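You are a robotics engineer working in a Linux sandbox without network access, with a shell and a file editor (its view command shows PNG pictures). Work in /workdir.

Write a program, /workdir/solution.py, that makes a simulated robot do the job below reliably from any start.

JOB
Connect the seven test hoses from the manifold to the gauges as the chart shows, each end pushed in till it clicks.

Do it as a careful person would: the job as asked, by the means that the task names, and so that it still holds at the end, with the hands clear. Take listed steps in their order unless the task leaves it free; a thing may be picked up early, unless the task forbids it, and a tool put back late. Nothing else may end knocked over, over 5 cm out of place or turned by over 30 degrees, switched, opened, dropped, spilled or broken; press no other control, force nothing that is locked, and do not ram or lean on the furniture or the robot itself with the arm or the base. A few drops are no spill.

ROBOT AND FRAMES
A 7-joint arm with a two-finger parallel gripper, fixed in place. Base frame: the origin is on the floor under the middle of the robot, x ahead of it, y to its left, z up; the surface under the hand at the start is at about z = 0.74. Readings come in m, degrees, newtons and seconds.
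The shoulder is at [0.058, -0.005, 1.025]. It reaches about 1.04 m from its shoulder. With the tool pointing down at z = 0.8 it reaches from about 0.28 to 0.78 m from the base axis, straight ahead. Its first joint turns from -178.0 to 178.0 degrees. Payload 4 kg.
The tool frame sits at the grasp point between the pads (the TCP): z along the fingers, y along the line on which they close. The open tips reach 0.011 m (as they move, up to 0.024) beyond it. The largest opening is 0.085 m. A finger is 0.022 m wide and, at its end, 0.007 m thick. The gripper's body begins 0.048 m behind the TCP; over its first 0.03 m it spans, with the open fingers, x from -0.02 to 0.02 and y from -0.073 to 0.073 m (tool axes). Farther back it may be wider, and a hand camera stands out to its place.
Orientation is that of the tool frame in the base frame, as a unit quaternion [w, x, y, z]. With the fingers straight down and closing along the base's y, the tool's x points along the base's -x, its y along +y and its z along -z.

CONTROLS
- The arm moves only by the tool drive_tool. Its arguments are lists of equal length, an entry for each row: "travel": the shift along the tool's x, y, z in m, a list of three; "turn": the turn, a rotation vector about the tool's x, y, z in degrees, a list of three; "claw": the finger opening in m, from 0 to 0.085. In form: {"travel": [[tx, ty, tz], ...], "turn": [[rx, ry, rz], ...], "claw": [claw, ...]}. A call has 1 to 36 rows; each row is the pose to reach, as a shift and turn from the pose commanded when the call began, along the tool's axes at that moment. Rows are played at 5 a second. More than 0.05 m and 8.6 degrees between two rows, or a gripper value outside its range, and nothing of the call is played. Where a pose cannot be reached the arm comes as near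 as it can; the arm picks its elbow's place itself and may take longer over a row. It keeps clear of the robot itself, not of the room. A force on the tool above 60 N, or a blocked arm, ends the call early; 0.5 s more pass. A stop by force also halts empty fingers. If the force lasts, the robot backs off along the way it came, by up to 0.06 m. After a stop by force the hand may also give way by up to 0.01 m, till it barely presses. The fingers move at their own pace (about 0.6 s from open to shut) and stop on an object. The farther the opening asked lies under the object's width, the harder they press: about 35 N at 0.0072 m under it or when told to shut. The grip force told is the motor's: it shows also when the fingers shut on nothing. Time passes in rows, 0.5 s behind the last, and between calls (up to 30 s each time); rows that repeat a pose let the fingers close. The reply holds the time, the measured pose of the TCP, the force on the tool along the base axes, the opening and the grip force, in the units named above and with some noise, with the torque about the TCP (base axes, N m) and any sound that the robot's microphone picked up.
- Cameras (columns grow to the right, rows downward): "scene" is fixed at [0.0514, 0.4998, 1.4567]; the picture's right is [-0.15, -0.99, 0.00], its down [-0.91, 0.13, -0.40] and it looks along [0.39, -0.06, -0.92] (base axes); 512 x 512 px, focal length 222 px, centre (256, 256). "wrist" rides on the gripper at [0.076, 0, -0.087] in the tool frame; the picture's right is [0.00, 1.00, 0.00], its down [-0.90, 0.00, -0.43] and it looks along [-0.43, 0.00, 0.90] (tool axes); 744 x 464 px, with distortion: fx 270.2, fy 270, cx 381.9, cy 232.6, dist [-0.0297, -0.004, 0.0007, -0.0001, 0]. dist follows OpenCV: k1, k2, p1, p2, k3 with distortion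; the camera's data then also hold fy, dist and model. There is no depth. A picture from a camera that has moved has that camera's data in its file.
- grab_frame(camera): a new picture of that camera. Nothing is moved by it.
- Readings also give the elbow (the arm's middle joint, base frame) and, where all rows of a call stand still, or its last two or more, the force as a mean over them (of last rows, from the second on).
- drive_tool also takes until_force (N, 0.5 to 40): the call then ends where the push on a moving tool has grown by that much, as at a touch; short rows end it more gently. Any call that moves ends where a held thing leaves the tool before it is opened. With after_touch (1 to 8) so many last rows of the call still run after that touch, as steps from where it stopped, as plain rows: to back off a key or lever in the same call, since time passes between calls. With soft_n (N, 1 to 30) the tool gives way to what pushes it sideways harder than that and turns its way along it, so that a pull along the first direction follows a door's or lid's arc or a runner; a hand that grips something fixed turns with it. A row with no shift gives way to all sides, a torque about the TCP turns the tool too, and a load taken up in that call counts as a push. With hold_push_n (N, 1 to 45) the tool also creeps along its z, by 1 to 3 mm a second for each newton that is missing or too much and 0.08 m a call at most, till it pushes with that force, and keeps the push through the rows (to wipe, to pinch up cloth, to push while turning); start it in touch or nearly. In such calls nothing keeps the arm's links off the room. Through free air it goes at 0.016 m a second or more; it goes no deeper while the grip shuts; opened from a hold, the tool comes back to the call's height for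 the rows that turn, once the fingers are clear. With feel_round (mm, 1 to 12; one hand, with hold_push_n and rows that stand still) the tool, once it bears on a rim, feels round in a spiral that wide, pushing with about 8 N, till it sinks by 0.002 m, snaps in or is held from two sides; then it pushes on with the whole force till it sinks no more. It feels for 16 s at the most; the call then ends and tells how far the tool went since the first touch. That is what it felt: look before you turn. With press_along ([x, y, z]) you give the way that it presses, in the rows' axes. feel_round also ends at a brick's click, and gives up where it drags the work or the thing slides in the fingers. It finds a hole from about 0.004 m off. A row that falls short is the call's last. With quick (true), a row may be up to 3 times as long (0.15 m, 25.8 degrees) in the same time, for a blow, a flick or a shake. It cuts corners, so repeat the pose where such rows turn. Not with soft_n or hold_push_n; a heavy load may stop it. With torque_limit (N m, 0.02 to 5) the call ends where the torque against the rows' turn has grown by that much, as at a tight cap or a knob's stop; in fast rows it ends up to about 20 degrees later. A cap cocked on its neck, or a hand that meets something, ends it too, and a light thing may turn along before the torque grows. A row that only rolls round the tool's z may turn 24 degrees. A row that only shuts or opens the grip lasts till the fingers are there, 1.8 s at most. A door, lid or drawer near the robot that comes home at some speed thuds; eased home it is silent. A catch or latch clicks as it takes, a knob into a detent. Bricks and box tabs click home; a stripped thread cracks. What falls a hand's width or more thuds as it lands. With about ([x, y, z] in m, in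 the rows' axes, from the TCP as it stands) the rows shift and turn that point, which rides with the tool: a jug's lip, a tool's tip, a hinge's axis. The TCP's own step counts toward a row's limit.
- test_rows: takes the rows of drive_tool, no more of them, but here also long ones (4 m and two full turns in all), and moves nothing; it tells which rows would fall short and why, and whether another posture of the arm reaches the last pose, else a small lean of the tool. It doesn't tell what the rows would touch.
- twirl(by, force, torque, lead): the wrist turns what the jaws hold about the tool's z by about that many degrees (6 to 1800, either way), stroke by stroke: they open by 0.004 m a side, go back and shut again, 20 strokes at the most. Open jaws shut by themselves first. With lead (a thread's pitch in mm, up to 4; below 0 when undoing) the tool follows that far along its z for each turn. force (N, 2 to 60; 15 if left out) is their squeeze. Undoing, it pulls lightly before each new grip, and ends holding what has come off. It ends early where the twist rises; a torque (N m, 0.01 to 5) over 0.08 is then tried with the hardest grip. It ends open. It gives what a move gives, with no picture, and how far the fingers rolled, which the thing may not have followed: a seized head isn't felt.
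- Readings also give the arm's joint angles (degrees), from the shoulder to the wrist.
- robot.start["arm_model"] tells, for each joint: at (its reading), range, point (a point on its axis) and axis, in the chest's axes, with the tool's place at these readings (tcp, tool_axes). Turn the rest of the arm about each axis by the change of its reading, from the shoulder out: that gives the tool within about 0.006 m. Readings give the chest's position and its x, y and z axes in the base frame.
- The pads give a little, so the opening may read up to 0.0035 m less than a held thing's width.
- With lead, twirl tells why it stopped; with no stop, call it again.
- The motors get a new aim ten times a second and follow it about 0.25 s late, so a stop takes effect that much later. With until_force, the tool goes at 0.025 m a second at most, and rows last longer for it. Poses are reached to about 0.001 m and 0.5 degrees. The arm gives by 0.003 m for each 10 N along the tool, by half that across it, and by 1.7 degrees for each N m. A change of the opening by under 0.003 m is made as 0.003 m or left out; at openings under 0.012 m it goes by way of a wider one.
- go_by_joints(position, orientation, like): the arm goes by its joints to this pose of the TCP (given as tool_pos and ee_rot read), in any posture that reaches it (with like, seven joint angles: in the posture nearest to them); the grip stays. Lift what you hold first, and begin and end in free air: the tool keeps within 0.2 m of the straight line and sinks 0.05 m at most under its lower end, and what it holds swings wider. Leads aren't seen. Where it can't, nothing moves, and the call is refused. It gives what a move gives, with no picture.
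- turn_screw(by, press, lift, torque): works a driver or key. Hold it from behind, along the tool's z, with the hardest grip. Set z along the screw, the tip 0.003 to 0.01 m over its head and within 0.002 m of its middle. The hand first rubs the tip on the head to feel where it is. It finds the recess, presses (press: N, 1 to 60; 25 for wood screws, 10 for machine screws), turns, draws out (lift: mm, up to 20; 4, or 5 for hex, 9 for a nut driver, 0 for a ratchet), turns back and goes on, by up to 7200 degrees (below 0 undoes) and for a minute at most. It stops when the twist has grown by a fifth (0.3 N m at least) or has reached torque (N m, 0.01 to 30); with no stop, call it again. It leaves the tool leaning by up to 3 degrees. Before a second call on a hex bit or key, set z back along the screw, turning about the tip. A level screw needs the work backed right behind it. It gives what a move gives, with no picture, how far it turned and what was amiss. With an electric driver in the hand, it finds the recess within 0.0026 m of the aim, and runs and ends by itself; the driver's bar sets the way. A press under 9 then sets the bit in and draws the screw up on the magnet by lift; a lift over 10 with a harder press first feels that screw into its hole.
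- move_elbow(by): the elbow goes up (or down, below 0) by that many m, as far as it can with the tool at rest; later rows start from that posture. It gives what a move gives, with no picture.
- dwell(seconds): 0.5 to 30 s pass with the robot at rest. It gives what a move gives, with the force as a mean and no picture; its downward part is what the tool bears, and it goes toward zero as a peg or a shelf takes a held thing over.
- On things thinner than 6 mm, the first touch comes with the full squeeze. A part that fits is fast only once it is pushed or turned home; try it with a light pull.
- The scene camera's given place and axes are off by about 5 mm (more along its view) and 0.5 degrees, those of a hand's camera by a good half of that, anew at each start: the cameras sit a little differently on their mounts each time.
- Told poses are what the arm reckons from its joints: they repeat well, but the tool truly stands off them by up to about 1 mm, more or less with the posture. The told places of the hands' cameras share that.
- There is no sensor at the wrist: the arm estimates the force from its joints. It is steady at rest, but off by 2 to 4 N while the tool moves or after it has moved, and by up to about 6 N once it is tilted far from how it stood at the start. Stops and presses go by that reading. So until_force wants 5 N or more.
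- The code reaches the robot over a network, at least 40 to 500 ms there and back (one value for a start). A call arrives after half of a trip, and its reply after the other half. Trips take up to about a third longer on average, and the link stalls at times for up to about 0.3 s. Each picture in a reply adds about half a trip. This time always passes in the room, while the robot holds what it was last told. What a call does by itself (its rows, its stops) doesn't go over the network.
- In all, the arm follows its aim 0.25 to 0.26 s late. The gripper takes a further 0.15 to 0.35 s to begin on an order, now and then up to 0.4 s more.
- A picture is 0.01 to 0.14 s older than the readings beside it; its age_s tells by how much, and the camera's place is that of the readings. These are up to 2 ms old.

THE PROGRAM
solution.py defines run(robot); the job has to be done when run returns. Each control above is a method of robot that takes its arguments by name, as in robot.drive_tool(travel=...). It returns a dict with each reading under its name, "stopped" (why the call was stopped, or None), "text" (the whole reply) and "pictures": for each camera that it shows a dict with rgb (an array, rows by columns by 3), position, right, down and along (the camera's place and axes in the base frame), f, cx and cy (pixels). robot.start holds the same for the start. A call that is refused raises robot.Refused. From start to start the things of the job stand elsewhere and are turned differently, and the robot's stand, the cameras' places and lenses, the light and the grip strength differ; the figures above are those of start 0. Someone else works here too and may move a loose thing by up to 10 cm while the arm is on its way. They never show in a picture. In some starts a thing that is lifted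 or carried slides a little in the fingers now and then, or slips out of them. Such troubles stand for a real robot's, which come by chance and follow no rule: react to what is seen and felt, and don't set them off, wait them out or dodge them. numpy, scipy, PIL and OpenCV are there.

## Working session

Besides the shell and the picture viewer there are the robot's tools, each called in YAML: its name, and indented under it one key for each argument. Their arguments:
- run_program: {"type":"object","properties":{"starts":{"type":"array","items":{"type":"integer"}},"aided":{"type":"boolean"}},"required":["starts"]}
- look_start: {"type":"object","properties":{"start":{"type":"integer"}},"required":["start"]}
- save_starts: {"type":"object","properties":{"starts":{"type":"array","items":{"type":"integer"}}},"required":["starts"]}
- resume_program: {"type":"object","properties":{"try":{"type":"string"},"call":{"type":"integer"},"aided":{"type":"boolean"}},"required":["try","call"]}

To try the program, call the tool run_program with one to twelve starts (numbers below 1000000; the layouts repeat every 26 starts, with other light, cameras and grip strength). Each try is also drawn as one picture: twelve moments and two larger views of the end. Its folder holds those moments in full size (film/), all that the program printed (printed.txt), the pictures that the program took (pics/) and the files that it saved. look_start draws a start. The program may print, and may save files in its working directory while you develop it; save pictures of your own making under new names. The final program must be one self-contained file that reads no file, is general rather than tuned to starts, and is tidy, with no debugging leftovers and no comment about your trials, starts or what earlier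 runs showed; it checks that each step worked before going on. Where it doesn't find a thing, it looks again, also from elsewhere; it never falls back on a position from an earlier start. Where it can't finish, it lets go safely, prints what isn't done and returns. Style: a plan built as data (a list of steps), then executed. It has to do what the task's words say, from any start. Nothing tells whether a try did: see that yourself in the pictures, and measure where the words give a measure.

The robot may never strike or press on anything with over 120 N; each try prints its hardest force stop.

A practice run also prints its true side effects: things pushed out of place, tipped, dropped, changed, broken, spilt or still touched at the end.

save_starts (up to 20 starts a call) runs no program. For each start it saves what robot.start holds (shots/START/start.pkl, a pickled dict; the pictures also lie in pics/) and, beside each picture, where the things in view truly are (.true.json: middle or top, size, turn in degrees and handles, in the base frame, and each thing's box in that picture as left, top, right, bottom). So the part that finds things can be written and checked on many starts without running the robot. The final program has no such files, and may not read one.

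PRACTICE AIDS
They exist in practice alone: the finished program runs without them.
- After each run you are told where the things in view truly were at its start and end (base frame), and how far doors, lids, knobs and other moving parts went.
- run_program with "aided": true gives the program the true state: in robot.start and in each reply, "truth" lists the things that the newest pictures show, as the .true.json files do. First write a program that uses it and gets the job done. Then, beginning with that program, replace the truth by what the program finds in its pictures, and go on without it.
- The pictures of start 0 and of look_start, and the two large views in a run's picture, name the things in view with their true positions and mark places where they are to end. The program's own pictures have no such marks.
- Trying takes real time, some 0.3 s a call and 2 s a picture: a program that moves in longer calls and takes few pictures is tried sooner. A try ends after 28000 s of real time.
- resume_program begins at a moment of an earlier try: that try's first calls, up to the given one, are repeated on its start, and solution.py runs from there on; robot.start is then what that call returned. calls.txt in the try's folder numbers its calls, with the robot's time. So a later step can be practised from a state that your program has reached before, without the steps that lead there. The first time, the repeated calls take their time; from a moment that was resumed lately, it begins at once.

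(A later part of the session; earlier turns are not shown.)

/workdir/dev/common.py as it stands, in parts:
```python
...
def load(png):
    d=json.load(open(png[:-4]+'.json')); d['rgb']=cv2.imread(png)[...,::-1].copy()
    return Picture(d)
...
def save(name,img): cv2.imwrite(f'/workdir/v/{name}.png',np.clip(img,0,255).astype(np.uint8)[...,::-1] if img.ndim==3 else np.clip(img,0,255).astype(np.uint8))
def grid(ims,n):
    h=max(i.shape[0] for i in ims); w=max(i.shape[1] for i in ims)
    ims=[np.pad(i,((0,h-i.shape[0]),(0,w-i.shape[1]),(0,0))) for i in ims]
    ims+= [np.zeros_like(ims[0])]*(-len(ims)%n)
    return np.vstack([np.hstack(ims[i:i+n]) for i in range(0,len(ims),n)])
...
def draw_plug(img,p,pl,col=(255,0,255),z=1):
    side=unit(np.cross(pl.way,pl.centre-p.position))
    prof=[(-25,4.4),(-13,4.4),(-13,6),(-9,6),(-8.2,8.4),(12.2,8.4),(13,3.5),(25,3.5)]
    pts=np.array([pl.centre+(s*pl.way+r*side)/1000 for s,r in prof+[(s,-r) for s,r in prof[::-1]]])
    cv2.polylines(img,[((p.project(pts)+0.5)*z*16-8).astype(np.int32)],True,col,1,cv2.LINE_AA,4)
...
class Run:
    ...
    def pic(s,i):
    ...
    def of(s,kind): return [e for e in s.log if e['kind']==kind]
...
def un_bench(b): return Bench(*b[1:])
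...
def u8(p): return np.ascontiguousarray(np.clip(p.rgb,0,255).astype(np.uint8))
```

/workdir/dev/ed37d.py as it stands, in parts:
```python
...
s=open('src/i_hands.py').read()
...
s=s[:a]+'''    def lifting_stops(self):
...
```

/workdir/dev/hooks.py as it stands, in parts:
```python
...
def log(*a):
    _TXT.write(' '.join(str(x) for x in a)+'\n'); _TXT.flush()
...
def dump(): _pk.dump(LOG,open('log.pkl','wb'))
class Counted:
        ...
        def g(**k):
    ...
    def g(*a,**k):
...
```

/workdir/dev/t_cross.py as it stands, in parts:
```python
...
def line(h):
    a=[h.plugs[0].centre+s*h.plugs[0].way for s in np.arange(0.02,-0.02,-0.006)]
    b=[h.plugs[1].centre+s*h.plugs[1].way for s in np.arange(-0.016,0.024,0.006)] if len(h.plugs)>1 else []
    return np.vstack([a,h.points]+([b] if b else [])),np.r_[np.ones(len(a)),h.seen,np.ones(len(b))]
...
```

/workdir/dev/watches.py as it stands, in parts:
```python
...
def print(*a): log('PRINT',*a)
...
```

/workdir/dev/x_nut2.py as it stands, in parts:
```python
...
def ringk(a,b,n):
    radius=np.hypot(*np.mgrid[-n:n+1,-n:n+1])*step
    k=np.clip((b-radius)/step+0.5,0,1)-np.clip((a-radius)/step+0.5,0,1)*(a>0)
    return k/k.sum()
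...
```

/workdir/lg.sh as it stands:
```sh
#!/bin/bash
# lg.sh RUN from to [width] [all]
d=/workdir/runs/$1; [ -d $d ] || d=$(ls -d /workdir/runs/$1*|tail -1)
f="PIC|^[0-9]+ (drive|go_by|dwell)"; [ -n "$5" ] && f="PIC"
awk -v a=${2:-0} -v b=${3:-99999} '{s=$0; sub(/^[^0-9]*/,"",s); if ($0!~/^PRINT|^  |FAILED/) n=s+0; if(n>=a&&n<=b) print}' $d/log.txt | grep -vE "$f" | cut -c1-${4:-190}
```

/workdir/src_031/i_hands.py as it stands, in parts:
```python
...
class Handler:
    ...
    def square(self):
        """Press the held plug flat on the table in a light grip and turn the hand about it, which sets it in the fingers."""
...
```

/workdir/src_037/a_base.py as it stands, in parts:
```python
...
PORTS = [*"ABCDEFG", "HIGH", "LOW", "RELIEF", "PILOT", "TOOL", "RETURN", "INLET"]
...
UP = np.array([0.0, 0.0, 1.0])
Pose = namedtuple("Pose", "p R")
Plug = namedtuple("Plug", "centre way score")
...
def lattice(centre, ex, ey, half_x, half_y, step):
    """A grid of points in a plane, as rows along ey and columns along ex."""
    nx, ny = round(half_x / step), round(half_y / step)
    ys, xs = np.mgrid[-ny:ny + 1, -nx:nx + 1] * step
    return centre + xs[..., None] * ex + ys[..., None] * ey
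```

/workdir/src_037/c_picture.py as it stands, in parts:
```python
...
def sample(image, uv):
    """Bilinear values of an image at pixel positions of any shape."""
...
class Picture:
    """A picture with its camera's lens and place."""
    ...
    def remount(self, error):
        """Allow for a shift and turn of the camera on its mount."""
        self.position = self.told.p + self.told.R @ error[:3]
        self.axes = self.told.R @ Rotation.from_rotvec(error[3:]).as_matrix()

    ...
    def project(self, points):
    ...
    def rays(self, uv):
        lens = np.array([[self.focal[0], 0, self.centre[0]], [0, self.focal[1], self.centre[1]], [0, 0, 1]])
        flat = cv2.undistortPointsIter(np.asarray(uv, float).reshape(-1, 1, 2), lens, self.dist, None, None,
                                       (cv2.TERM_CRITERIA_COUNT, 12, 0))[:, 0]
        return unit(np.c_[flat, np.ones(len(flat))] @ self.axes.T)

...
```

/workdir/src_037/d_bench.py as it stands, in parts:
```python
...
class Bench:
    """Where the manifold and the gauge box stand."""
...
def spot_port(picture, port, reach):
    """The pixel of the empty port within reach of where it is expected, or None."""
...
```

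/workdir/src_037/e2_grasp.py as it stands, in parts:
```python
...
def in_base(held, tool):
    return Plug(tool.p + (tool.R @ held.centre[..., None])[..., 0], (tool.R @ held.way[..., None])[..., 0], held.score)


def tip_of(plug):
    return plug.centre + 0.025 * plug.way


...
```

View /workdir/v/m.png

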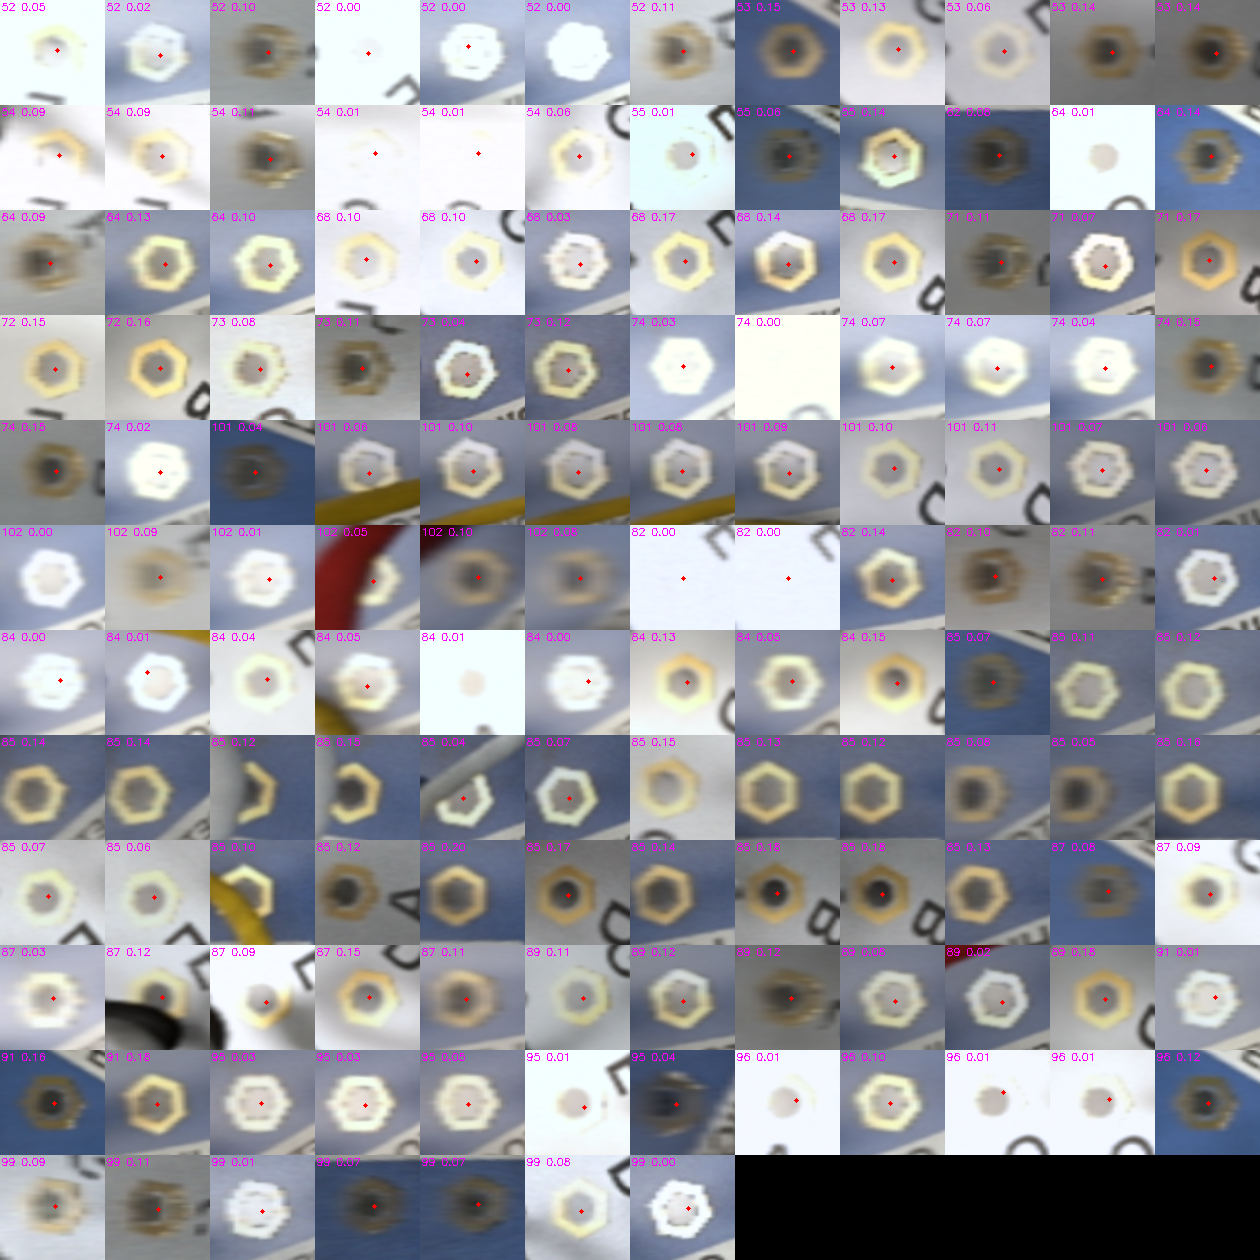

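```bash
cd /workdir; export OMP_NUM_THREADS=1 OPENBLAS_NUM_THREADS=1; cat > dev/x_cal.py <<'E'
exec(open('/workdir/dev/common.py').read())
D=pickle.load(open('/workdir/nut2.pkl','rb'))
for d in sorted(glob.glob('/workdir/runs/037_start*')+glob.glob('/workdir/runs/041_start*')):
    R=Run(os.path.basename(d)); e=R.of('calibrate')[-1]
    P=[R.pic(a) for a in e['args'][0]]; b=un_bench(e['result'][0]); m=e['result'][1]
    for p in P: p.remount(m)
    n=[];err=[]
    for p in P:
        S=[(k,spot_port(p,b.ports[k],0.004)) for k in range(14)]; S=[s for s in S if s[1] is not None]
        n.append('%d+%d'%(sum(k<7 for k,_ in S),sum(k>=7 for k,_ in S))); err+=[p.project(b.ports[k])-uv for k,uv in S]
    off=np.array([q['nut'] for it in D if it['run']==os.path.basename(d) for q in it['patches'] if q['k']==it['port'] and q['nut'] is not None and q['sc']>0.08])*1000
    print(os.path.basename(d)[4:],(m*1000).round(1),' '.join(n),'med %.2f rms %.2f'%(np.median(np.abs(err)),np.sqrt(np.mean(np.square(err)))),'nut',np.median(off,0).round(1),off.std(0).round(1))
E
time python3 dev/x_cal.py; ./lg.sh 041_start85 0 14 150 all
```

```text
start52 [-2.7  0.9  1.1 -2.6  3.1 -2.6] 7+7 6+5 7+6 4+5 7+7 med 0.14 rms 0.20 nut [ 0.4 -0.4] [0.5 0.2]
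start53 [ 0.4 -3.  -3.5 -3.2  3.1  1.2] 7+7 7+5 7+7 5+5 7+7 med 0.09 rms 0.17 nut [1.9 0. ] [0.6 0.4]
start54 [ 0.6 -1.6  1.5 -6.8  1.3 -5.1] 7+7 7+5 7+6 4+5 7+7 med 0.16 rms 0.21 nut [1.4 0.1] [0.7 0.4]
start55 [ 5.7 -0.7  2.6 -4.   5.3  5.8] 7+7 7+4 7+1 5+5 7+7 med 0.11 rms 0.20 nut [ 1.1 -0.2] [0.7 0.3]
start62 [-1.2 -1.   1.1 -1.9 -0.4  1.8] 7+7 7+4 7+3 4+5 7+7 med 0.17 rms 0.39 nut [ 0.2 -0.5] [0.6 0.4]
start64 [ 3.4 -5.1  3.9 -0.9  4.2  4.2] 7+7 6+3 6+0 5+5 7+5 med 0.16 rms 0.21 nut [ 1.3 -0.2] [1.  0.4]
start66 [ 1.1 -1.6  7.8  3.6  0.1  0. ] 7+7 6+4 6+0 5+5 7+5 med 0.15 rms 0.24 nut [0.9 0.1] [0.7 0.4]
start68 [-0.3  2.   1.3  1.   1.2  2.7] 7+7 4+5 7+0 5+5 7+7 med 0.12 rms 0.17 nut [ 0.3 -0.2] [0.4 0.5]
start71 [ 5.5  0.4  0.5 -5.1 -5.9 -1. ] 7+5 7+4 7+2 5+5 7+7 med 0.11 rms 0.16 nut [ 0.6 -0.4] [1.2 0.3]
start72 [ 0.   0.6  4.5 -1.3  4.2  2.9] 7+7 2+4 7+6 5+5 7+6 med 0.10 rms 0.23 nut [0.3 0.3] [0.3 0.4]
start73 [ 0.4  0.5  4.9  0.5  0.3 -2.4] 7+7 6+4 7+1 5+5 7+7 med 0.17 rms 0.36 nut [-1.7  0.5] [1.1 0.4]
start74 [-0.3 -1.2  4.3 -1.2 -6.2  3.2] 7+7 6+4 7+2 5+5 7+7 med 0.21 rms 0.32 nut [ 0.6 -0.5] [0.3 0.3]
start101 [-2.2  0.8  4.  -2.4  3.8  0. ] 7+7 6+5 7+3 5+5 7+7 med 0.17 rms 0.31 nut [ 0.  -0.6] [0.7 0.5]
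start102 [ 1.3  0.4 -4.5 -1.  -3.4  1.2] 7+0 4+5 7+7 4+5 7+7 med 0.18 rms 0.24 nut [ 0.6 -0.1] [0.5 0.2]
start103 [-3.4 -2.3  3.   3.2 -2.9  3.9] 7+0 7+5 7+7 5+5 7+7 med 0.18 rms 0.31 nut [ 1.6 -0.1] [0.5 0.4]
start82 [ 0.3  1.3  3.5  1.3 -3.4 -1. ] 7+1 6+5 7+2 4+5 7+7 med 0.18 rms 0.25 nut [-0.1  0.2] [0.4 0.5]
start84 [ 0.9  1.9 -4.2 -3.7  3.1 -1.2] 7+6 7+5 7+6 6+5 7+7 med 0.16 rms 0.22 nut [ 1.3 -0. ] [0.3 0.3]
start85 [-2.   4.4  5.   9.5  4.5 -3.5] 6+7 6+4 7+0 4+5 7+7 med 0.32 rms 0.74 nut [-2.9  0.2] [0.6 1.1]
start87 [-1.5  1.3  2.5  2.1 -3.  -2.7] 7+5 7+4 7+1 5+5 7+7 med 0.11 rms 0.15 nut [0.1 0.4] [0.9 0.5]
start89 [ 2.7 -0.2  6.1  1.6  1.3 -0.5] 7+0 6+4 6+0 5+5 7+5 med 0.09 rms 0.13 nut [0.8 0.4] [0.5 0.5]
start91 [ 2.4 -0.2  3.3  2.5  1.3 -3.1] 7+7 6+4 7+1 5+5 7+7 med 0.19 rms 0.27 nut [0.5 0.6] [0.5 0.3]
start95 [ 0.6  1.4 -0.9  1.   0.2  3.8] 7+7 4+5 7+6 5+5 7+7 med 0.13 rms 0.27 nut [-0.7  0. ] [0.7 0.1]
start96 [ 2.  -1.   1.7 -0.5 -3.8 -0.3] 7+7 6+5 7+3 4+5 7+7 med 0.11 rms 0.20 nut [ 0.1 -0.1] [0.5 0.2]
start99 [ 1.1 -0.7 -2.6  1.8 -0.7 -6. ] 7+7 7+4 7+1 5+5 7+7 med 0.17 rms 0.28 nut [-0.   0.4] [0.5 0.3]
1 drive 1.2 1 q [50, 18, -2, 89, 1, 72, 126] [0.3229 0.3401 1.0178] F [-0.12, -0.02, -0.15] o 0.0296 0.0   
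===== 2 t=1 find the bench
4 go_by 9.4 0 q [49, 28, 0, 70, 0, 83, -6] (-1.3 0.0 296.4) F [0.2, -0.2, -1.2] o 0.0296 0.0   
6 go_by 12.9 0 q [65, 27, 0, 105, 11, 35, -22] (-85.1 -12.5 139.6) F [0.3, 1.3, 0.0] o 0.0296 0.1   
8 go_by 15.3 0 q [49, 39, 0, 82, -2, 63, -1] (-3.7 25.8 140.0) F [-3.3, 1.7, -1.2] o 0.0296 0.0   
10 go_by 17.9 0 q [40, 27, 0, 102, -22, 39, -33] (17.7 25.4 162.2) F [0.4, 0.5, -1.8] o 0.0296 0.0   
12 go_by 23.3 0 q [72, 16, 3, 129, 64, 26, -99] (5.8 -66.0 164.2) F [-0.7, 0.6, -1.5] o 0.0296 0.1   
< 13 calibrate 1.0s [-1.9605  4.4061  4.9858  9.5361  4.512  -3.4942]
===== 13 t=23 find the hoses
14 go_by 29.2 0 q [79, 57, 0, 39, 7, 78, -41] (-300.5 122.2 173.3) F [-0.4, 0.2, -2.8] o 0.0296 0.0   
real	0m13.132s
user	0m12.498s
sys	0m0.172s
```

```bash
cd /workdir; export OMP_NUM_THREADS=1 OPENBLAS_NUM_THREADS=1; cat > dev/x_cal2.py <<'E'
exec(open('/workdir/dev/common.py').read())
R=Run(sys.argv[1]); e=R.of('calibrate')[-1]
P=[R.pic(a) for a in e['args'][0]]; b=un_bench(e['result'][0]); m=e['result'][1]; ims=[]
for p in P:
    p.remount(m); im=u8(p)
    S=[(k,spot_port(p,b.ports[k],0.004)) for k in range(14)]; S=[s for s in S if s[1] is not None]
    print(p.index,json.load(open(R.file[p.index][:-4]+'.json')).get('age_s'),' '.join('%d:%.1f,%.1f'%(k,*(uv-p.project(b.ports[k]))) for k,uv in S))
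    for k,uv in S: cv2.line(im,tuple(p.project(b.ports[k]).round().astype(int).tolist()),tuple((p.project(b.ports[k])+15*(uv-p.project(b.ports[k]))).round().astype(int).tolist()),(255,0,0),1)
    ims.append(im)
save('m',grid(ims,2))
print(json.load(open(R.file[p.index][:-4]+'.json')))
E
python3 dev/x_cal2.py 041_start85; sed -n '/def look/,/^$/p' src/b_arm.py;  sed -n '/def view/,/^$/p' src/g_motion.py
```

```text
5 0.02 1:0.0,0.3 2:0.0,0.3 3:0.1,0.3 4:0.1,0.3 5:0.0,0.2 6:0.1,0.2 7:-0.1,0.5 8:-0.1,0.4 9:0.1,0.3 10:0.1,0.3 11:0.2,0.4 12:0.1,0.4 13:0.2,0.3
7 0.033 0:0.3,0.2 1:0.1,0.1 3:0.1,-0.3 4:0.0,-0.5 5:0.1,-0.5 6:0.1,-0.6 8:-0.1,0.0 9:0.1,-0.2 10:0.1,-0.3 11:0.0,-0.7
9 0.032 0:0.7,1.8 1:0.5,1.6 2:0.2,1.6 3:0.1,1.5 4:-0.1,1.3 5:-0.3,1.3 6:-0.5,1.1
11 0.039 1:-0.0,-0.7 4:0.1,0.3 5:0.5,0.6 6:1.1,0.4 7:0.2,-0.5 8:0.2,-0.3 9:0.0,-0.1 10:-0.0,0.0 11:-0.3,0.1
13 0.022 0:0.6,-0.9 1:-0.0,-1.0 2:-0.4,-1.1 3:-0.6,-1.2 4:-0.5,-1.4 5:-0.5,-1.6 6:-0.2,-1.7 7:-0.2,-0.5 8:-0.5,-0.8 9:-0.8,-1.1 10:-0.9,-1.5 11:-0.8,-1.9 12:-0.7,-2.2 13:-0.5,-2.6
{'position': [0.3332, 0.3449, 1.0177], 'right': [0.4283, -0.8999, 0.0824], 'down': [-0.8932, -0.4353, -0.1118], 'along': [0.1366, -0.0258, -0.9903], 'f': 270.2, 'cx': 381.9, 'cy': 232.6, 'fy': 270.0, 'dist': [-0.0297, -0.004, 0.0007, -0.0001, 0], 'model': 'radial', 'age_s': 0.022}
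    def look(self, camera="wrist"):
        reply = self.robot.grab_frame(camera=camera)
        self._listen(reply)
        picture = Picture(reply["pictures"][camera])
        if camera == "wrist":
            self._note_eye(picture)
            axes = picture.told.R @ self.eye.R.T
            picture.tool = Pose(picture.told.p - axes @ self.eye.p, axes)
            picture.rgb *= self.balance
            picture.remount(self.mount)
            picture.hide_fingers(self.opening)
        return picture

    def view(self, spot, region, facing=None, tilt=0.175, leeway=0.03, count=500):
        """Take a picture of a region's points with the hand camera as near as can be to a spot."""
        arm, random = self.arm, self.random
        facing = arm.pose.R[:, 0] if facing is None else facing
        veer = random.normal(0, 1, count) * random.choice([0.1, 0.5, 1.5], count)
        axes = tilted(heading(np.arctan2(facing[1], facing[0]) + veer), tilt + random.uniform(-0.525, 0.525, count),
                      random.normal(0, 0.25, count))
        inward = self.inward(spot)
        beyond = over(np.linalg.norm(spot - arm.joints.points[0]), 0.72)
        stray = random.normal(0, leeway, (count, 3)) + random.exponential(leeway, (count, 1)) * (inward + UP / 2)
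        stray = 2 * random.random((count, 1)) ** 2 * stray + random.uniform(0, 1.5 * beyond, (count, 1)) * inward
        poses = Pose(spot + stray - axes @ arm.eye.p, axes)
        local = (region - poses.p[:, None]) @ axes
        uv = self.sight.project(self.sight.tool.p + local @ self.sight.tool.R.T)
        hidden = 1 - np.mean([self.sight.shows(uv + [0, down]) for down in (-20, 0, 20)], (0, 2))
        solid, *soft = self.room.gaps(poses, READY, self.room.others(None))
        cost = (8 * hidden + np.linalg.norm(stray, axis=1) / leeway / 2 + abs(veer) + 2 * (1 + axes[:, 2, 2])
                + np.linalg.norm(uv.mean(1) - self.sight.centre + [0, 90], axis=1) / 300)
        cost[(solid < 0.025) | (np.min(soft, 0) < 0.025) | (self.reach(poses) > 0.72)] = np.inf
        order = np.argsort(cost)[:200]
        q, strain = self.postures(pick_out(poses, order))
        cost = cost[order] + strain + 0.3 * abs(q - arm.posture).max(1)
        for k in np.argsort(cost)[:4]:
            if np.isfinite(cost[k]):
                try:
                    self.travel(pick_out(poses, order[k]))
                    return arm.look()
                except Setback:
                    continue
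        return None

    def views(self, spots, region, facing=None):
        """Pictures from those of the spots that can be reached."""
        pictures = [self.view(spot, region, facing) for spot in spots]
        return [picture for picture in pictures if picture]
```

View /workdir/v/m.png

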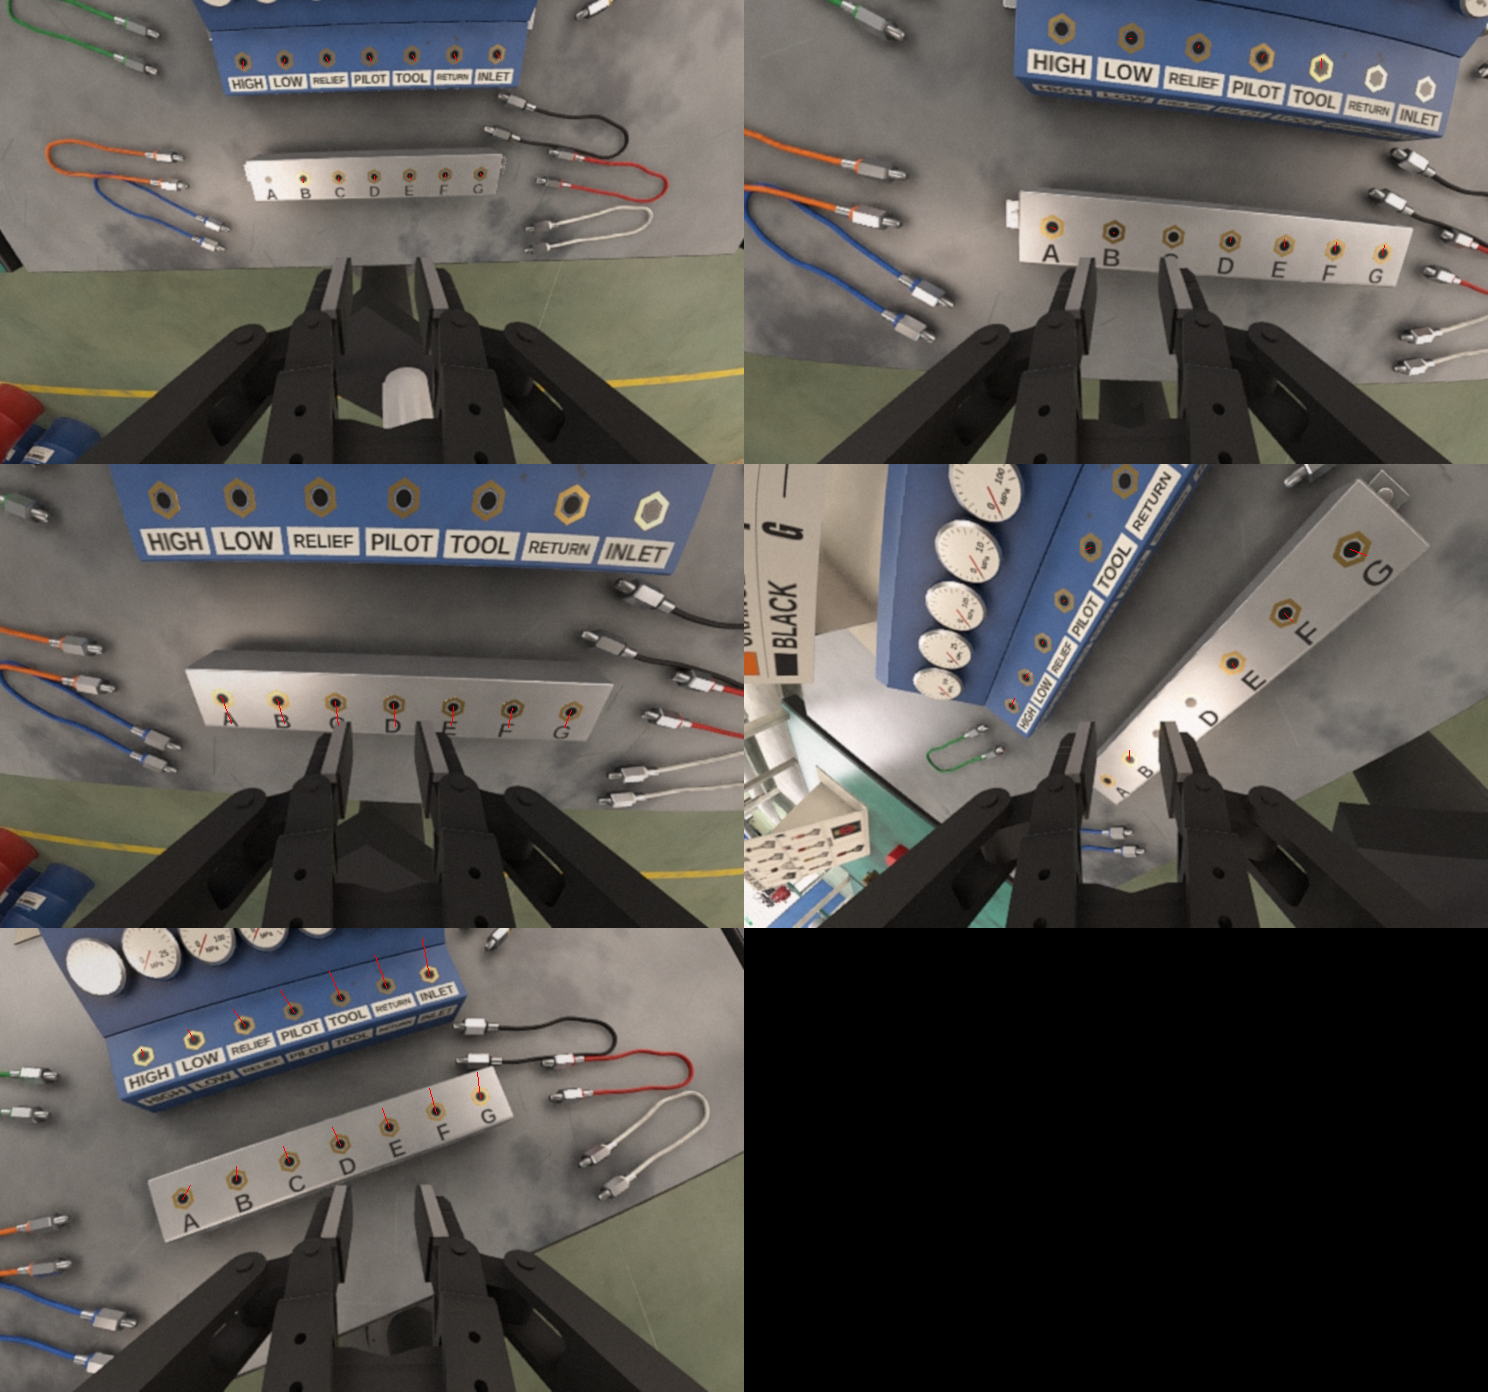

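```bash
cd /workdir; export OMP_NUM_THREADS=1 OPENBLAS_NUM_THREADS=1; cat > dev/x_cal3.py <<'E'
exec(open('/workdir/dev/common.py').read())
exec(open('/workdir/dev/x_nut2.py').read().split('rows=[]')[0].split('step=0.0004')[1]); step=0.0004
def nutspot(p,port,lean):
    side=np.cross(UP,lean); g=lattice(port,lean,side,0.020,0.016,step); uv=p.project(g); rgb=sample(p.rgb,uv)
    y=np.clip(np.log((rgb[...,0]+rgb[...,1])/2+30)-np.log(rgb[...,2]+30),0,0.25); n=27
    K=ringk(0.005,0.0072,n)-0.5*ringk(0,0.0042,n)-0.5*ringk(0.0088,0.0105,n)
    m=cv2.filter2D(y,-1,K.astype(np.float32))[30:-30,30:-30]; g=g[30:-30,30:-30]
    if m[1:-1,1:-1].max()<max(m.max(),0.09): return None
    w=np.maximum(m-0.85*m.max(),0)[...,None]
    return p.project((w*g).sum((0,1))/w.sum())
def slim(p):
    q=Picture.__new__(Picture); q.__dict__={k:v for k,v in vars(p).items() if k not in('rgb','clear','maps')}; return dict(vars(q),told=tuple(q.told),tool=tuple(q.tool))
out={}
for d in sorted(glob.glob('/workdir/runs/03[67]_start*')+glob.glob('/workdir/runs/041_start*')):
    R=Run(os.path.basename(d)); e=R.of('calibrate')[-1]
    P=[R.pic(a) for a in e['args'][0]]; b=un_bench(e['result'][0]); m=e['result'][1]; C=[];L=[]
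    for p in P:
        p.remount(m); S=[(k,spot_port(p,b.ports[k],0.004)) for k in range(14)]; C.append((slim(p),[s for s in S if s[1] is not None]))
    for x in R.of('port_shift'):
        p=R.pic(x['args'][0]); uv=nutspot(p,b.ports[x['args'][1]],x['args'][2])
        if uv is not None: L.append((slim(p),x['args'][1],x['args'][2],uv))
    out[os.path.basename(d)]=(e['result'],C,L)
pickle.dump(out,open('/workdir/cal3.pkl','wb'))
E
time python3 dev/x_cal3.py
cat > dev/x_cal4.py <<'E'
exec(open('/workdir/dev/common.py').read())
D=pickle.load(open('/workdir/cal3.pkl','rb'))
def fat(d):
    q=Picture.__new__(Picture); q.__dict__=dict(d); q.told=Pose(*q.told); q.tool=Pose(*q.tool); return q
def proj(p,pts):
    local=(pts-p.position)@p.axes; x,y=local[...,0]/local[...,2],local[...,1]/local[...,2]
    k1,k2,p1,p2,k3=p.dist; r2=x*x+y*y; s=1+r2*(k1+r2*(k2+r2*k3))+2*(p1*y+p2*x)
    return np.stack([(x*s+p2*r2)*p.focal[0]+p.centre[0],(y*s+p1*r2)*p.focal[1]+p.centre[1]],-1)
def fit(res,C,own,prior,loss,fs):
    P=[fat(c[0]) for c in C]; K=[[k for k,_ in c[1]] for c in C]; U=[np.array([u for _,u in c[1]]).reshape(-1,2) for c in C]
    n=len(P) if own is not None else 0
    def mis(v):
        ports=Bench(*v[:3]).ports; E=[]
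        for i,p in enumerate(P):
            p.remount(v[3:9]+(v[9+6*i:15+6*i] if n else 0)); E.append((proj(p,ports[K[i]])-U[i]).ravel())
        return np.concatenate(E+[v[3:9]*prior]+([(v[9:].reshape(-1,6)*own).ravel()] if n else []))
    v=np.r_[res[0][1:],np.zeros(6+6*n)]
    return optimize.least_squares(mis,v,loss=loss,f_scale=fs,x_scale=0.001).x
def ev(v,L):
    b=Bench(*v[:3]); S=[]
    for d,k,lean,uv in L:
        p=fat(d); p.remount(v[3:9]); ray=p.rays(uv)[0]; sh=p.position-b.ports[k]+ray*(b.ports[k]-p.position)[2]/ray[2]; S.append((sh@lean,sh@np.cross(UP,lean)))
    return np.array(S)*1000
s=0.15
V={'now':None,'lin':(None,np.array([60,60,30,50,50,50]),'linear',1),
 'own.5/1.5':(s/np.array([.0005]*3+[.0015]*3),s/np.array([.003,.003,.004,.004,.004,.004]),'soft_l1',0.5),
 'own.5/.7':(s/np.array([.0005]*3+[.0007]*3),s/np.array([.003,.003,.004,.004,.004,.004]),'soft_l1',0.5),
 'own.3/1.5':(s/np.array([.0003]*3+[.0015]*3),s/np.array([.003,.003,.004,.004,.004,.004]),'soft_l1',0.5)}
for name,a in V.items():
    M=[];A=[]
    for r,(res,C,L) in D.items():
        v=np.r_[res[0][1:],res[1]] if a is None else fit(res,C,*a)
        S=ev(v,L); M.append((np.median(S[:,0]),np.sqrt(np.mean(S[:,1]**2)))); A.append(S)
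        if r.endswith('85'): x=(v[3:9]*1000).round(1),np.round(M[-1],2)
    M=np.array(M);A=np.vstack(A); print(name,'lean med: mean %.2f sd %.2f range %.1f %.1f | side rms %.2f max %.2f'%(M[:,0].mean(),M[:,0].std(),M[:,0].min(),M[:,0].max(),np.sqrt(np.mean(M[:,1]**2)),M[:,1].max()),x)
E
time python3 dev/x_cal4.py
```

```text
now lean med: mean 0.34 sd 1.05 range -4.4 1.8 | side rms 0.56 max 1.51 (array([-2. ,  4.4,  5. ,  9.5,  4.5, -3.5]), array([-4.4 ,  1.51]))
lin lean med: mean 0.26 sd 1.03 range -4.3 1.8 | side rms 0.55 max 1.42 (array([-1.7,  3.8,  5.1,  6.3,  5.1, -6.1]), array([-4.29,  1.42]))
own.5/1.5 lean med: mean 0.26 sd 0.68 range -1.2 1.5 | side rms 0.55 max 0.89 (array([-0.7,  2.4,  4.4,  3. ,  0.4,  4.5]), array([-0.64,  0.73]))
own.5/.7 lean med: mean 0.15 sd 0.66 range -1.4 1.4 | side rms 0.50 max 0.80 (array([-0.6,  2.3,  4.4,  2.2,  0.3,  5. ]), array([-0.64,  0.63]))
own.3/1.5 lean med: mean 0.25 sd 0.71 range -1.3 1.6 | side rms 0.52 max 0.86 (array([-0.7,  2.5,  4.4,  3.4,  0.2,  4.8]), array([-0.75,  0.7 ]))
real	0m29.920s
user	0m28.036s
sys	0m0.573s

real	0m12.126s
user	0m11.985s
sys	0m0.028s
```

```bash
cd /workdir; export OMP_NUM_THREADS=1 OPENBLAS_NUM_THREADS=1; python3 - <<'E'
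t=open('dev/x_cal4.py').read()
a=t.index("V={"); b=t.index("for name,a in V")
t=t[:a]+"""pr=np.array([60,60,30,50,50,50])
V={'%g/%g'%(a,b):(np.array([a]*3+[b]*3),pr,'soft_l1',0.5) for a,b in ((300,200),(300,400),(150,400),(150,200),(500,300),(300,1000))}
V['weak']=(np.array([300]*3+[300]*3),pr/2,'soft_l1',0.5)
V['strong']=(np.array([300]*3+[300]*3),pr*1.6,'soft_l1',0.5)
"""+t[b:]
exec(t)
E
```

```text
300/200 lean med: mean 0.15 sd 0.64 range -1.2 1.4 | side rms 0.52 max 0.79 (array([-0.6,  2.3,  4.4,  2.2,  0.5,  4.3]), array([-0.66,  0.67]))
300/400 lean med: mean 0.11 sd 0.67 range -1.4 1.4 | side rms 0.52 max 0.94 (array([-0.5,  2.2,  4.3,  1.6,  0.4,  5.2]), array([-0.54,  0.64]))
150/400 lean med: mean 0.17 sd 0.80 range -1.7 2.0 | side rms 0.76 max 1.34 (array([-0.4,  1.9,  4.2,  1.6,  0.3,  5.5]), array([0.09, 0.73]))
150/200 lean med: mean 0.21 sd 0.79 range -1.5 2.0 | side rms 0.78 max 1.33 (array([-0.5,  2. ,  4.3,  2.1,  0.5,  4.4]), array([-0.07,  0.78]))
500/300 lean med: mean 0.10 sd 0.67 range -1.5 1.3 | side rms 0.48 max 0.80 (array([-0.6,  2.3,  4.4,  2. ,  0.5,  4.5]), array([-0.88,  0.61]))
300/1000 lean med: mean 0.16 sd 0.69 range -1.5 1.5 | side rms 0.52 max 1.00 (array([-0.5,  2. ,  4.3,  1.2,  0.4,  6. ]), array([-0.37,  0.63]))
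weak lean med: mean 0.12 sd 0.69 range -1.7 1.2 | side rms 0.48 max 0.87 (array([-0.6,  2.3,  4.4,  2. ,  0.2,  5.8]), array([-0.76,  0.58]))
strong lean med: mean 0.14 sd 0.68 range -1.3 1.8 | side rms 0.63 max 1.09 (array([-0.5,  2.1,  4.3,  1.7,  0.6,  3.6]), array([-0.36,  0.76]))
```

```bash
cd /workdir; cat > dev/x_peck.py <<'E'
import pickle,glob,numpy as np,os
rows=[]
for d in sorted(glob.glob('/workdir/runs/03[67]_start*')+glob.glob('/workdir/runs/041_start*')):
    T=open(d+'/log.txt').read().splitlines(); L=pickle.load(open(d+'/log.pkl','rb'))
    fits=[e for e in L if e['kind']=='fit_held']; sh=[e for e in L if e['kind']=='port_shift']
    for s in [e for e in L if e['kind']=='state' and e['at']=='enter']:
        nxt=[e for e in L if e['kind']=='enter' and e['call']>s['call']]
        nst=[e for e in L if e['kind']=='state' and e['at']=='seat' and e['call']>s['call']]
        ne=[e for e in L if e['kind']=='state' and e['at']=='enter' and e['call']>s['call']]
        end=ne[0]['call'] if ne else 1e9
        ok=bool(nxt) and nxt[0]['call']<=end
        end=nxt[0]['call'] if ok else end
        F=[e for e in fits if s['call']<e['call']<=end]; S=[e for e in sh if s['call']<e['call']<=end]
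        sw=len([e for e in L if e['kind']=='sweep' and s['call']<e['call']<=min(end,s['call']+110)])
        if not F or not S: continue
        found=[np.nan]*2
        if ok and nst:
            h0=F[-1]['result']; h1=nst[0]['state']['held']; R=np.array(nst[0]['state']['aim'][1]); lean=s['args'][1]; side=np.cross([0,0,1],lean)
            f=R@(h0[0]-h1[0])-S[-1]['result']; found=[f@lean*1000,f@side*1000]
        rows.append((os.path.basename(d),s['call'],ok,len(F),(end-F[-1]['call'])//2-1 if ok else -1,sw,*found,F[-1]['result'][2]))
print(len(rows),'ok',sum(r[2] for r in rows),'round2',sum(r[3]>1 and r[2] for r in rows))
A=np.array([r[2:] for r in rows],float); ok=A[:,0]>0
print('pecks',np.bincount(np.clip(A[ok&(A[:,1]==1)&(A[:,3]==0),2],0,11).astype(int)))
print('found lean',np.percentile(A[ok,4],[2,10,25,50,75,90,98]).round(1),'side',np.percentile(A[ok,5],[2,10,25,50,75,90,98]).round(1))
for r in rows:
    if r[3]>1: print(r[0],r[1],r[2],'n',r[4],'sw',r[5],np.round(r[6:],2))
E
python3 dev/x_peck.py
```

```text
541 ok 523 round2 17
pecks [105 314  31  24   7   7   3   2   3   3   3   1]
found lean [-1.3 -0.  -0.  -0.   0.   0.   1.3] side [-0. -0. -0.  0.  0.  0.  0.]
036_start28 695 False n -1 sw 1 [ nan  nan 0.59]
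036_start28 896 True n 5 sw 0 [2.5  0.   0.57]
036_start28 1020 True n 5 sw 0 [ 2.5 -0.   0.6]
036_start37 93 False n -1 sw 0 [ nan  nan 0.47]
036_start37 795 True n 3 sw 0 [ 1.25 -0.    0.75]
036_start37 865 True n 7 sw 0 [-0.    0.    0.54]
036_start43 433 False n -1 sw 0 [ nan  nan 0.51]
036_start44 768 False n -1 sw 0 [ nan  nan 0.52]
036_start45 721 True n 1 sw 0 [-0.    0.    0.61]
036_start45 1754 False n -1 sw 1 [ nan  nan 0.58]
036_start49 426 True n 1 sw 0 [0.  0.  0.5]
037_start53 708 True n 1 sw 0 [-0.    0.    0.47]
037_start54 92 True n 3 sw 1 [1.25 0.   0.57]
037_start54 743 True n 12 sw 0 [ 1.   -1.    0.53]
037_start54 909 True n 1 sw 0 [0.   0.   0.74]
041_start101 403 False n -1 sw 0 [ nan  nan 0.58]
041_start101 499 False n -1 sw 0 [ nan  nan 0.68]
041_start101 757 True n 7 sw 1 [ 2.5 -0.   0.7]
041_start103 347 True n 0 sw 0 [ 0.   -0.    0.56]
041_start103 669 True n 0 sw 0 [ 0.  -0.   0.5]
041_start82 182 True n 1 sw 0 [-1.25 -0.    0.54]
041_start84 698 False n -1 sw 0 [ nan  nan 0.68]
041_start85 488 False n -1 sw 0 [ nan  nan 0.55]
041_start85 586 False n -1 sw 0 [nan nan 0.5]
041_start85 666 False n -1 sw 20 [ nan  nan 0.45]
041_start85 805 False n -1 sw 9 [ nan  nan 0.46]
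041_start85 987 False n -1 sw 0 [ nan  nan 0.76]
041_start85 1065 False n -1 sw 0 [ nan  nan 0.58]
041_start85 1240 True n 8 sw 0 [1.25 0.75 0.55]
041_start85 1346 False n -1 sw 0 [ nan  nan 0.44]
041_start85 1721 True n 1 sw 0 [-0.   -0.    0.45]
041_start87 430 False n -1 sw 3 [ nan  nan 0.66]
041_start87 540 False n -1 sw 0 [ nan  nan 0.57]
041_start96 477 False n -1 sw 0 [ nan  nan 0.81]
041_start99 593 True n 7 sw 0 [ 1.25 -0.75  0.5 ]
```

```bash
cd /workdir; export OMP_NUM_THREADS=1 OPENBLAS_NUM_THREADS=1; cat > dev/x_miss.py <<'E'
exec(open('/workdir/dev/common.py').read())
ims=[]
for name,call in (('041_start101',403),('041_start101',499),('041_start84',698),('041_start87',430),('041_start87',540),('041_start96',477),('036_start37',93),('036_start43',433),('036_start44',768)):
    R=Run(name); s=[e for e in R.log if e['kind']=='state' and e['at']=='enter' and e['call']==call][0]; b=un_bench(s['state']['bench']); port=s['args'][0]; lean=s['args'][1]; side=np.cross(UP,lean)
    F=[e for e in R.of('fit_held') if e['call']>call][:2]; S=[e for e in R.of('port_shift') if e['call']>call][:2]
    for f,sh in zip(F,S):
        p=R.pic(f['args'][0]); h=Plug(*f['result']); z=3; im=cv2.resize(u8(p),None,fx=z,fy=z,interpolation=cv2.INTER_CUBIC)
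        draw_plug(im,p,in_base(h,p.tool),(255,0,255),z); c=((p.project(b.ports[port]+sh['result'])+.5)*z).astype(int); cv2.circle(im,tuple(c.tolist()),2,(255,0,0),-1)
        c=((p.project(b.ports[port])+.5)*z).astype(int); im=im[c[1]-70:c[1]+330,c[0]-105:c[0]+105].copy(); cv2.putText(im,'%s %d'%(name[9:],f['call']),(3,15),0,0.5,(255,0,255),1); ims.append(im)
        M=[e for e in R.of('move') if f['call']<e['call']<f['call']+24]
        D=[(b.ports[port]-tip_of(in_base(h,Pose(*m['pose']))))[2]*1000 for m in M]
        print(name,f['call'],PORTS[port],'pitch %.0f yaw %.0f'%(np.degrees(np.arctan2(h.way[0],h.way[2])),np.degrees(h.way[1])),'from %.0f'%np.degrees(np.arctan2(f['args'][1][1][0],f['args'][1][1][2])),np.round(D[2::2],1))
save('m',grid(ims,6))
E
python3 dev/x_miss.py
```

```text
041_start101 405 PILOT pitch 46 yaw -1 from 45 [ -0.2  -0.6  -0.3  -0.5  -0.5  -0.4  -0.4  -0.4  -0.3  -0.6 -14.1]
041_start101 429 PILOT pitch 51 yaw -2 from 45 [  0.4   0.3   0.3   0.4   0.4   0.2   0.4   0.4   0.3   0.4 -24.8]
041_start101 501 PILOT pitch 46 yaw 3 from 45 [ 0.7  0.7  0.6  1.  -2.1 -1.5 -1.3  1.   0.4  0.6  0.6]
041_start101 527 PILOT pitch 40 yaw 7 from 45 [ -0.6  -0.1  -0.3   0.1  -0.3  -0.4  -0.2  -0.1  -0.5  -0.4 -26.3]
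041_start84 700 B pitch 47 yaw -2 from 45 [  0.4   0.4   0.4   0.2   0.3   0.4   0.5   0.4   0.5   0.7 -11.7]
041_start84 724 B pitch 55 yaw -3 from 45 [ 1.1 -1.7  1.2  1.2 -1.3  1.2  1.5 -1.2  1.2  1.2 -1.7]
041_start87 432 F pitch 44 yaw 1 from 45 [-5.6 -5.4 -6.2 -9.9 -6.7 -3.8 -2.6 -2.2 -1.3 -1.3 -1.6]
041_start87 465 F pitch 52 yaw 3 from 45 [  0.5   0.2   0.4   0.3   0.6   0.3   0.3   0.5   0.5   0.3 -25.6]
041_start87 542 F pitch 35 yaw -1 from 34 [ -0.5  -0.5   0.2  -0.6   0.3   0.1  -0.   -0.    0.4  -0.7 -10.5]
041_start87 566 F pitch 30 yaw 1 from 34 [ -0.1   0.5  -0.3  -0.6  -0.6  -0.5   0.6  -0.4  -0.3  -0.4 -25.6]
041_start96 479 G pitch 35 yaw 0 from 34 [ -1.9  -1.6  -0.1  -0.7  -0.7  -0.2  -0.9   0.    0.1  -0.3 -11.5]
041_start96 503 G pitch 37 yaw -1 from 34 [ -0.6  -0.2  -1.    0.   -0.8  -0.8  -0.1  -0.9  -0.7   0.3 -24.9]
036_start37 95 INLET pitch 33 yaw -2 from 34 [-2.5 -2.6 -2.3 -2.5 -1.3 -2.3 -2.4 -2.1 -2.4 -2.3 -6. ]
036_start37 119 INLET pitch 34 yaw -4 from 34 [ -1.9  -2.   -0.   -2.3   0.7  -2.3  -2.2   0.4   0.5  -1.  -27.1]
036_start43 435 F pitch 45 yaw 0 from 45 [ 1.5 -1.6  1.5  1.3 -2.   1.7  1.4 -1.4  1.6  1.4 -2.2]
036_start43 469 F pitch 43 yaw -6 from 45 [ 1.6 -2.4  1.7  1.4 -1.6  1.6  1.5 -1.3  1.4  1.3 -1.9]
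036_start44 770 INLET pitch 45 yaw 0 from 45 [ 1.4 -1.6  1.3  1.4 -1.7  1.3  1.4 -1.7  1.5  1.4 -1.4]
036_start44 804 INLET pitch 40 yaw 1 from 45 [ 2.4 -1.9  2.6  2.8 -2.1  2.4  2.5 -1.7  2.7  2.2 -1.5]
```

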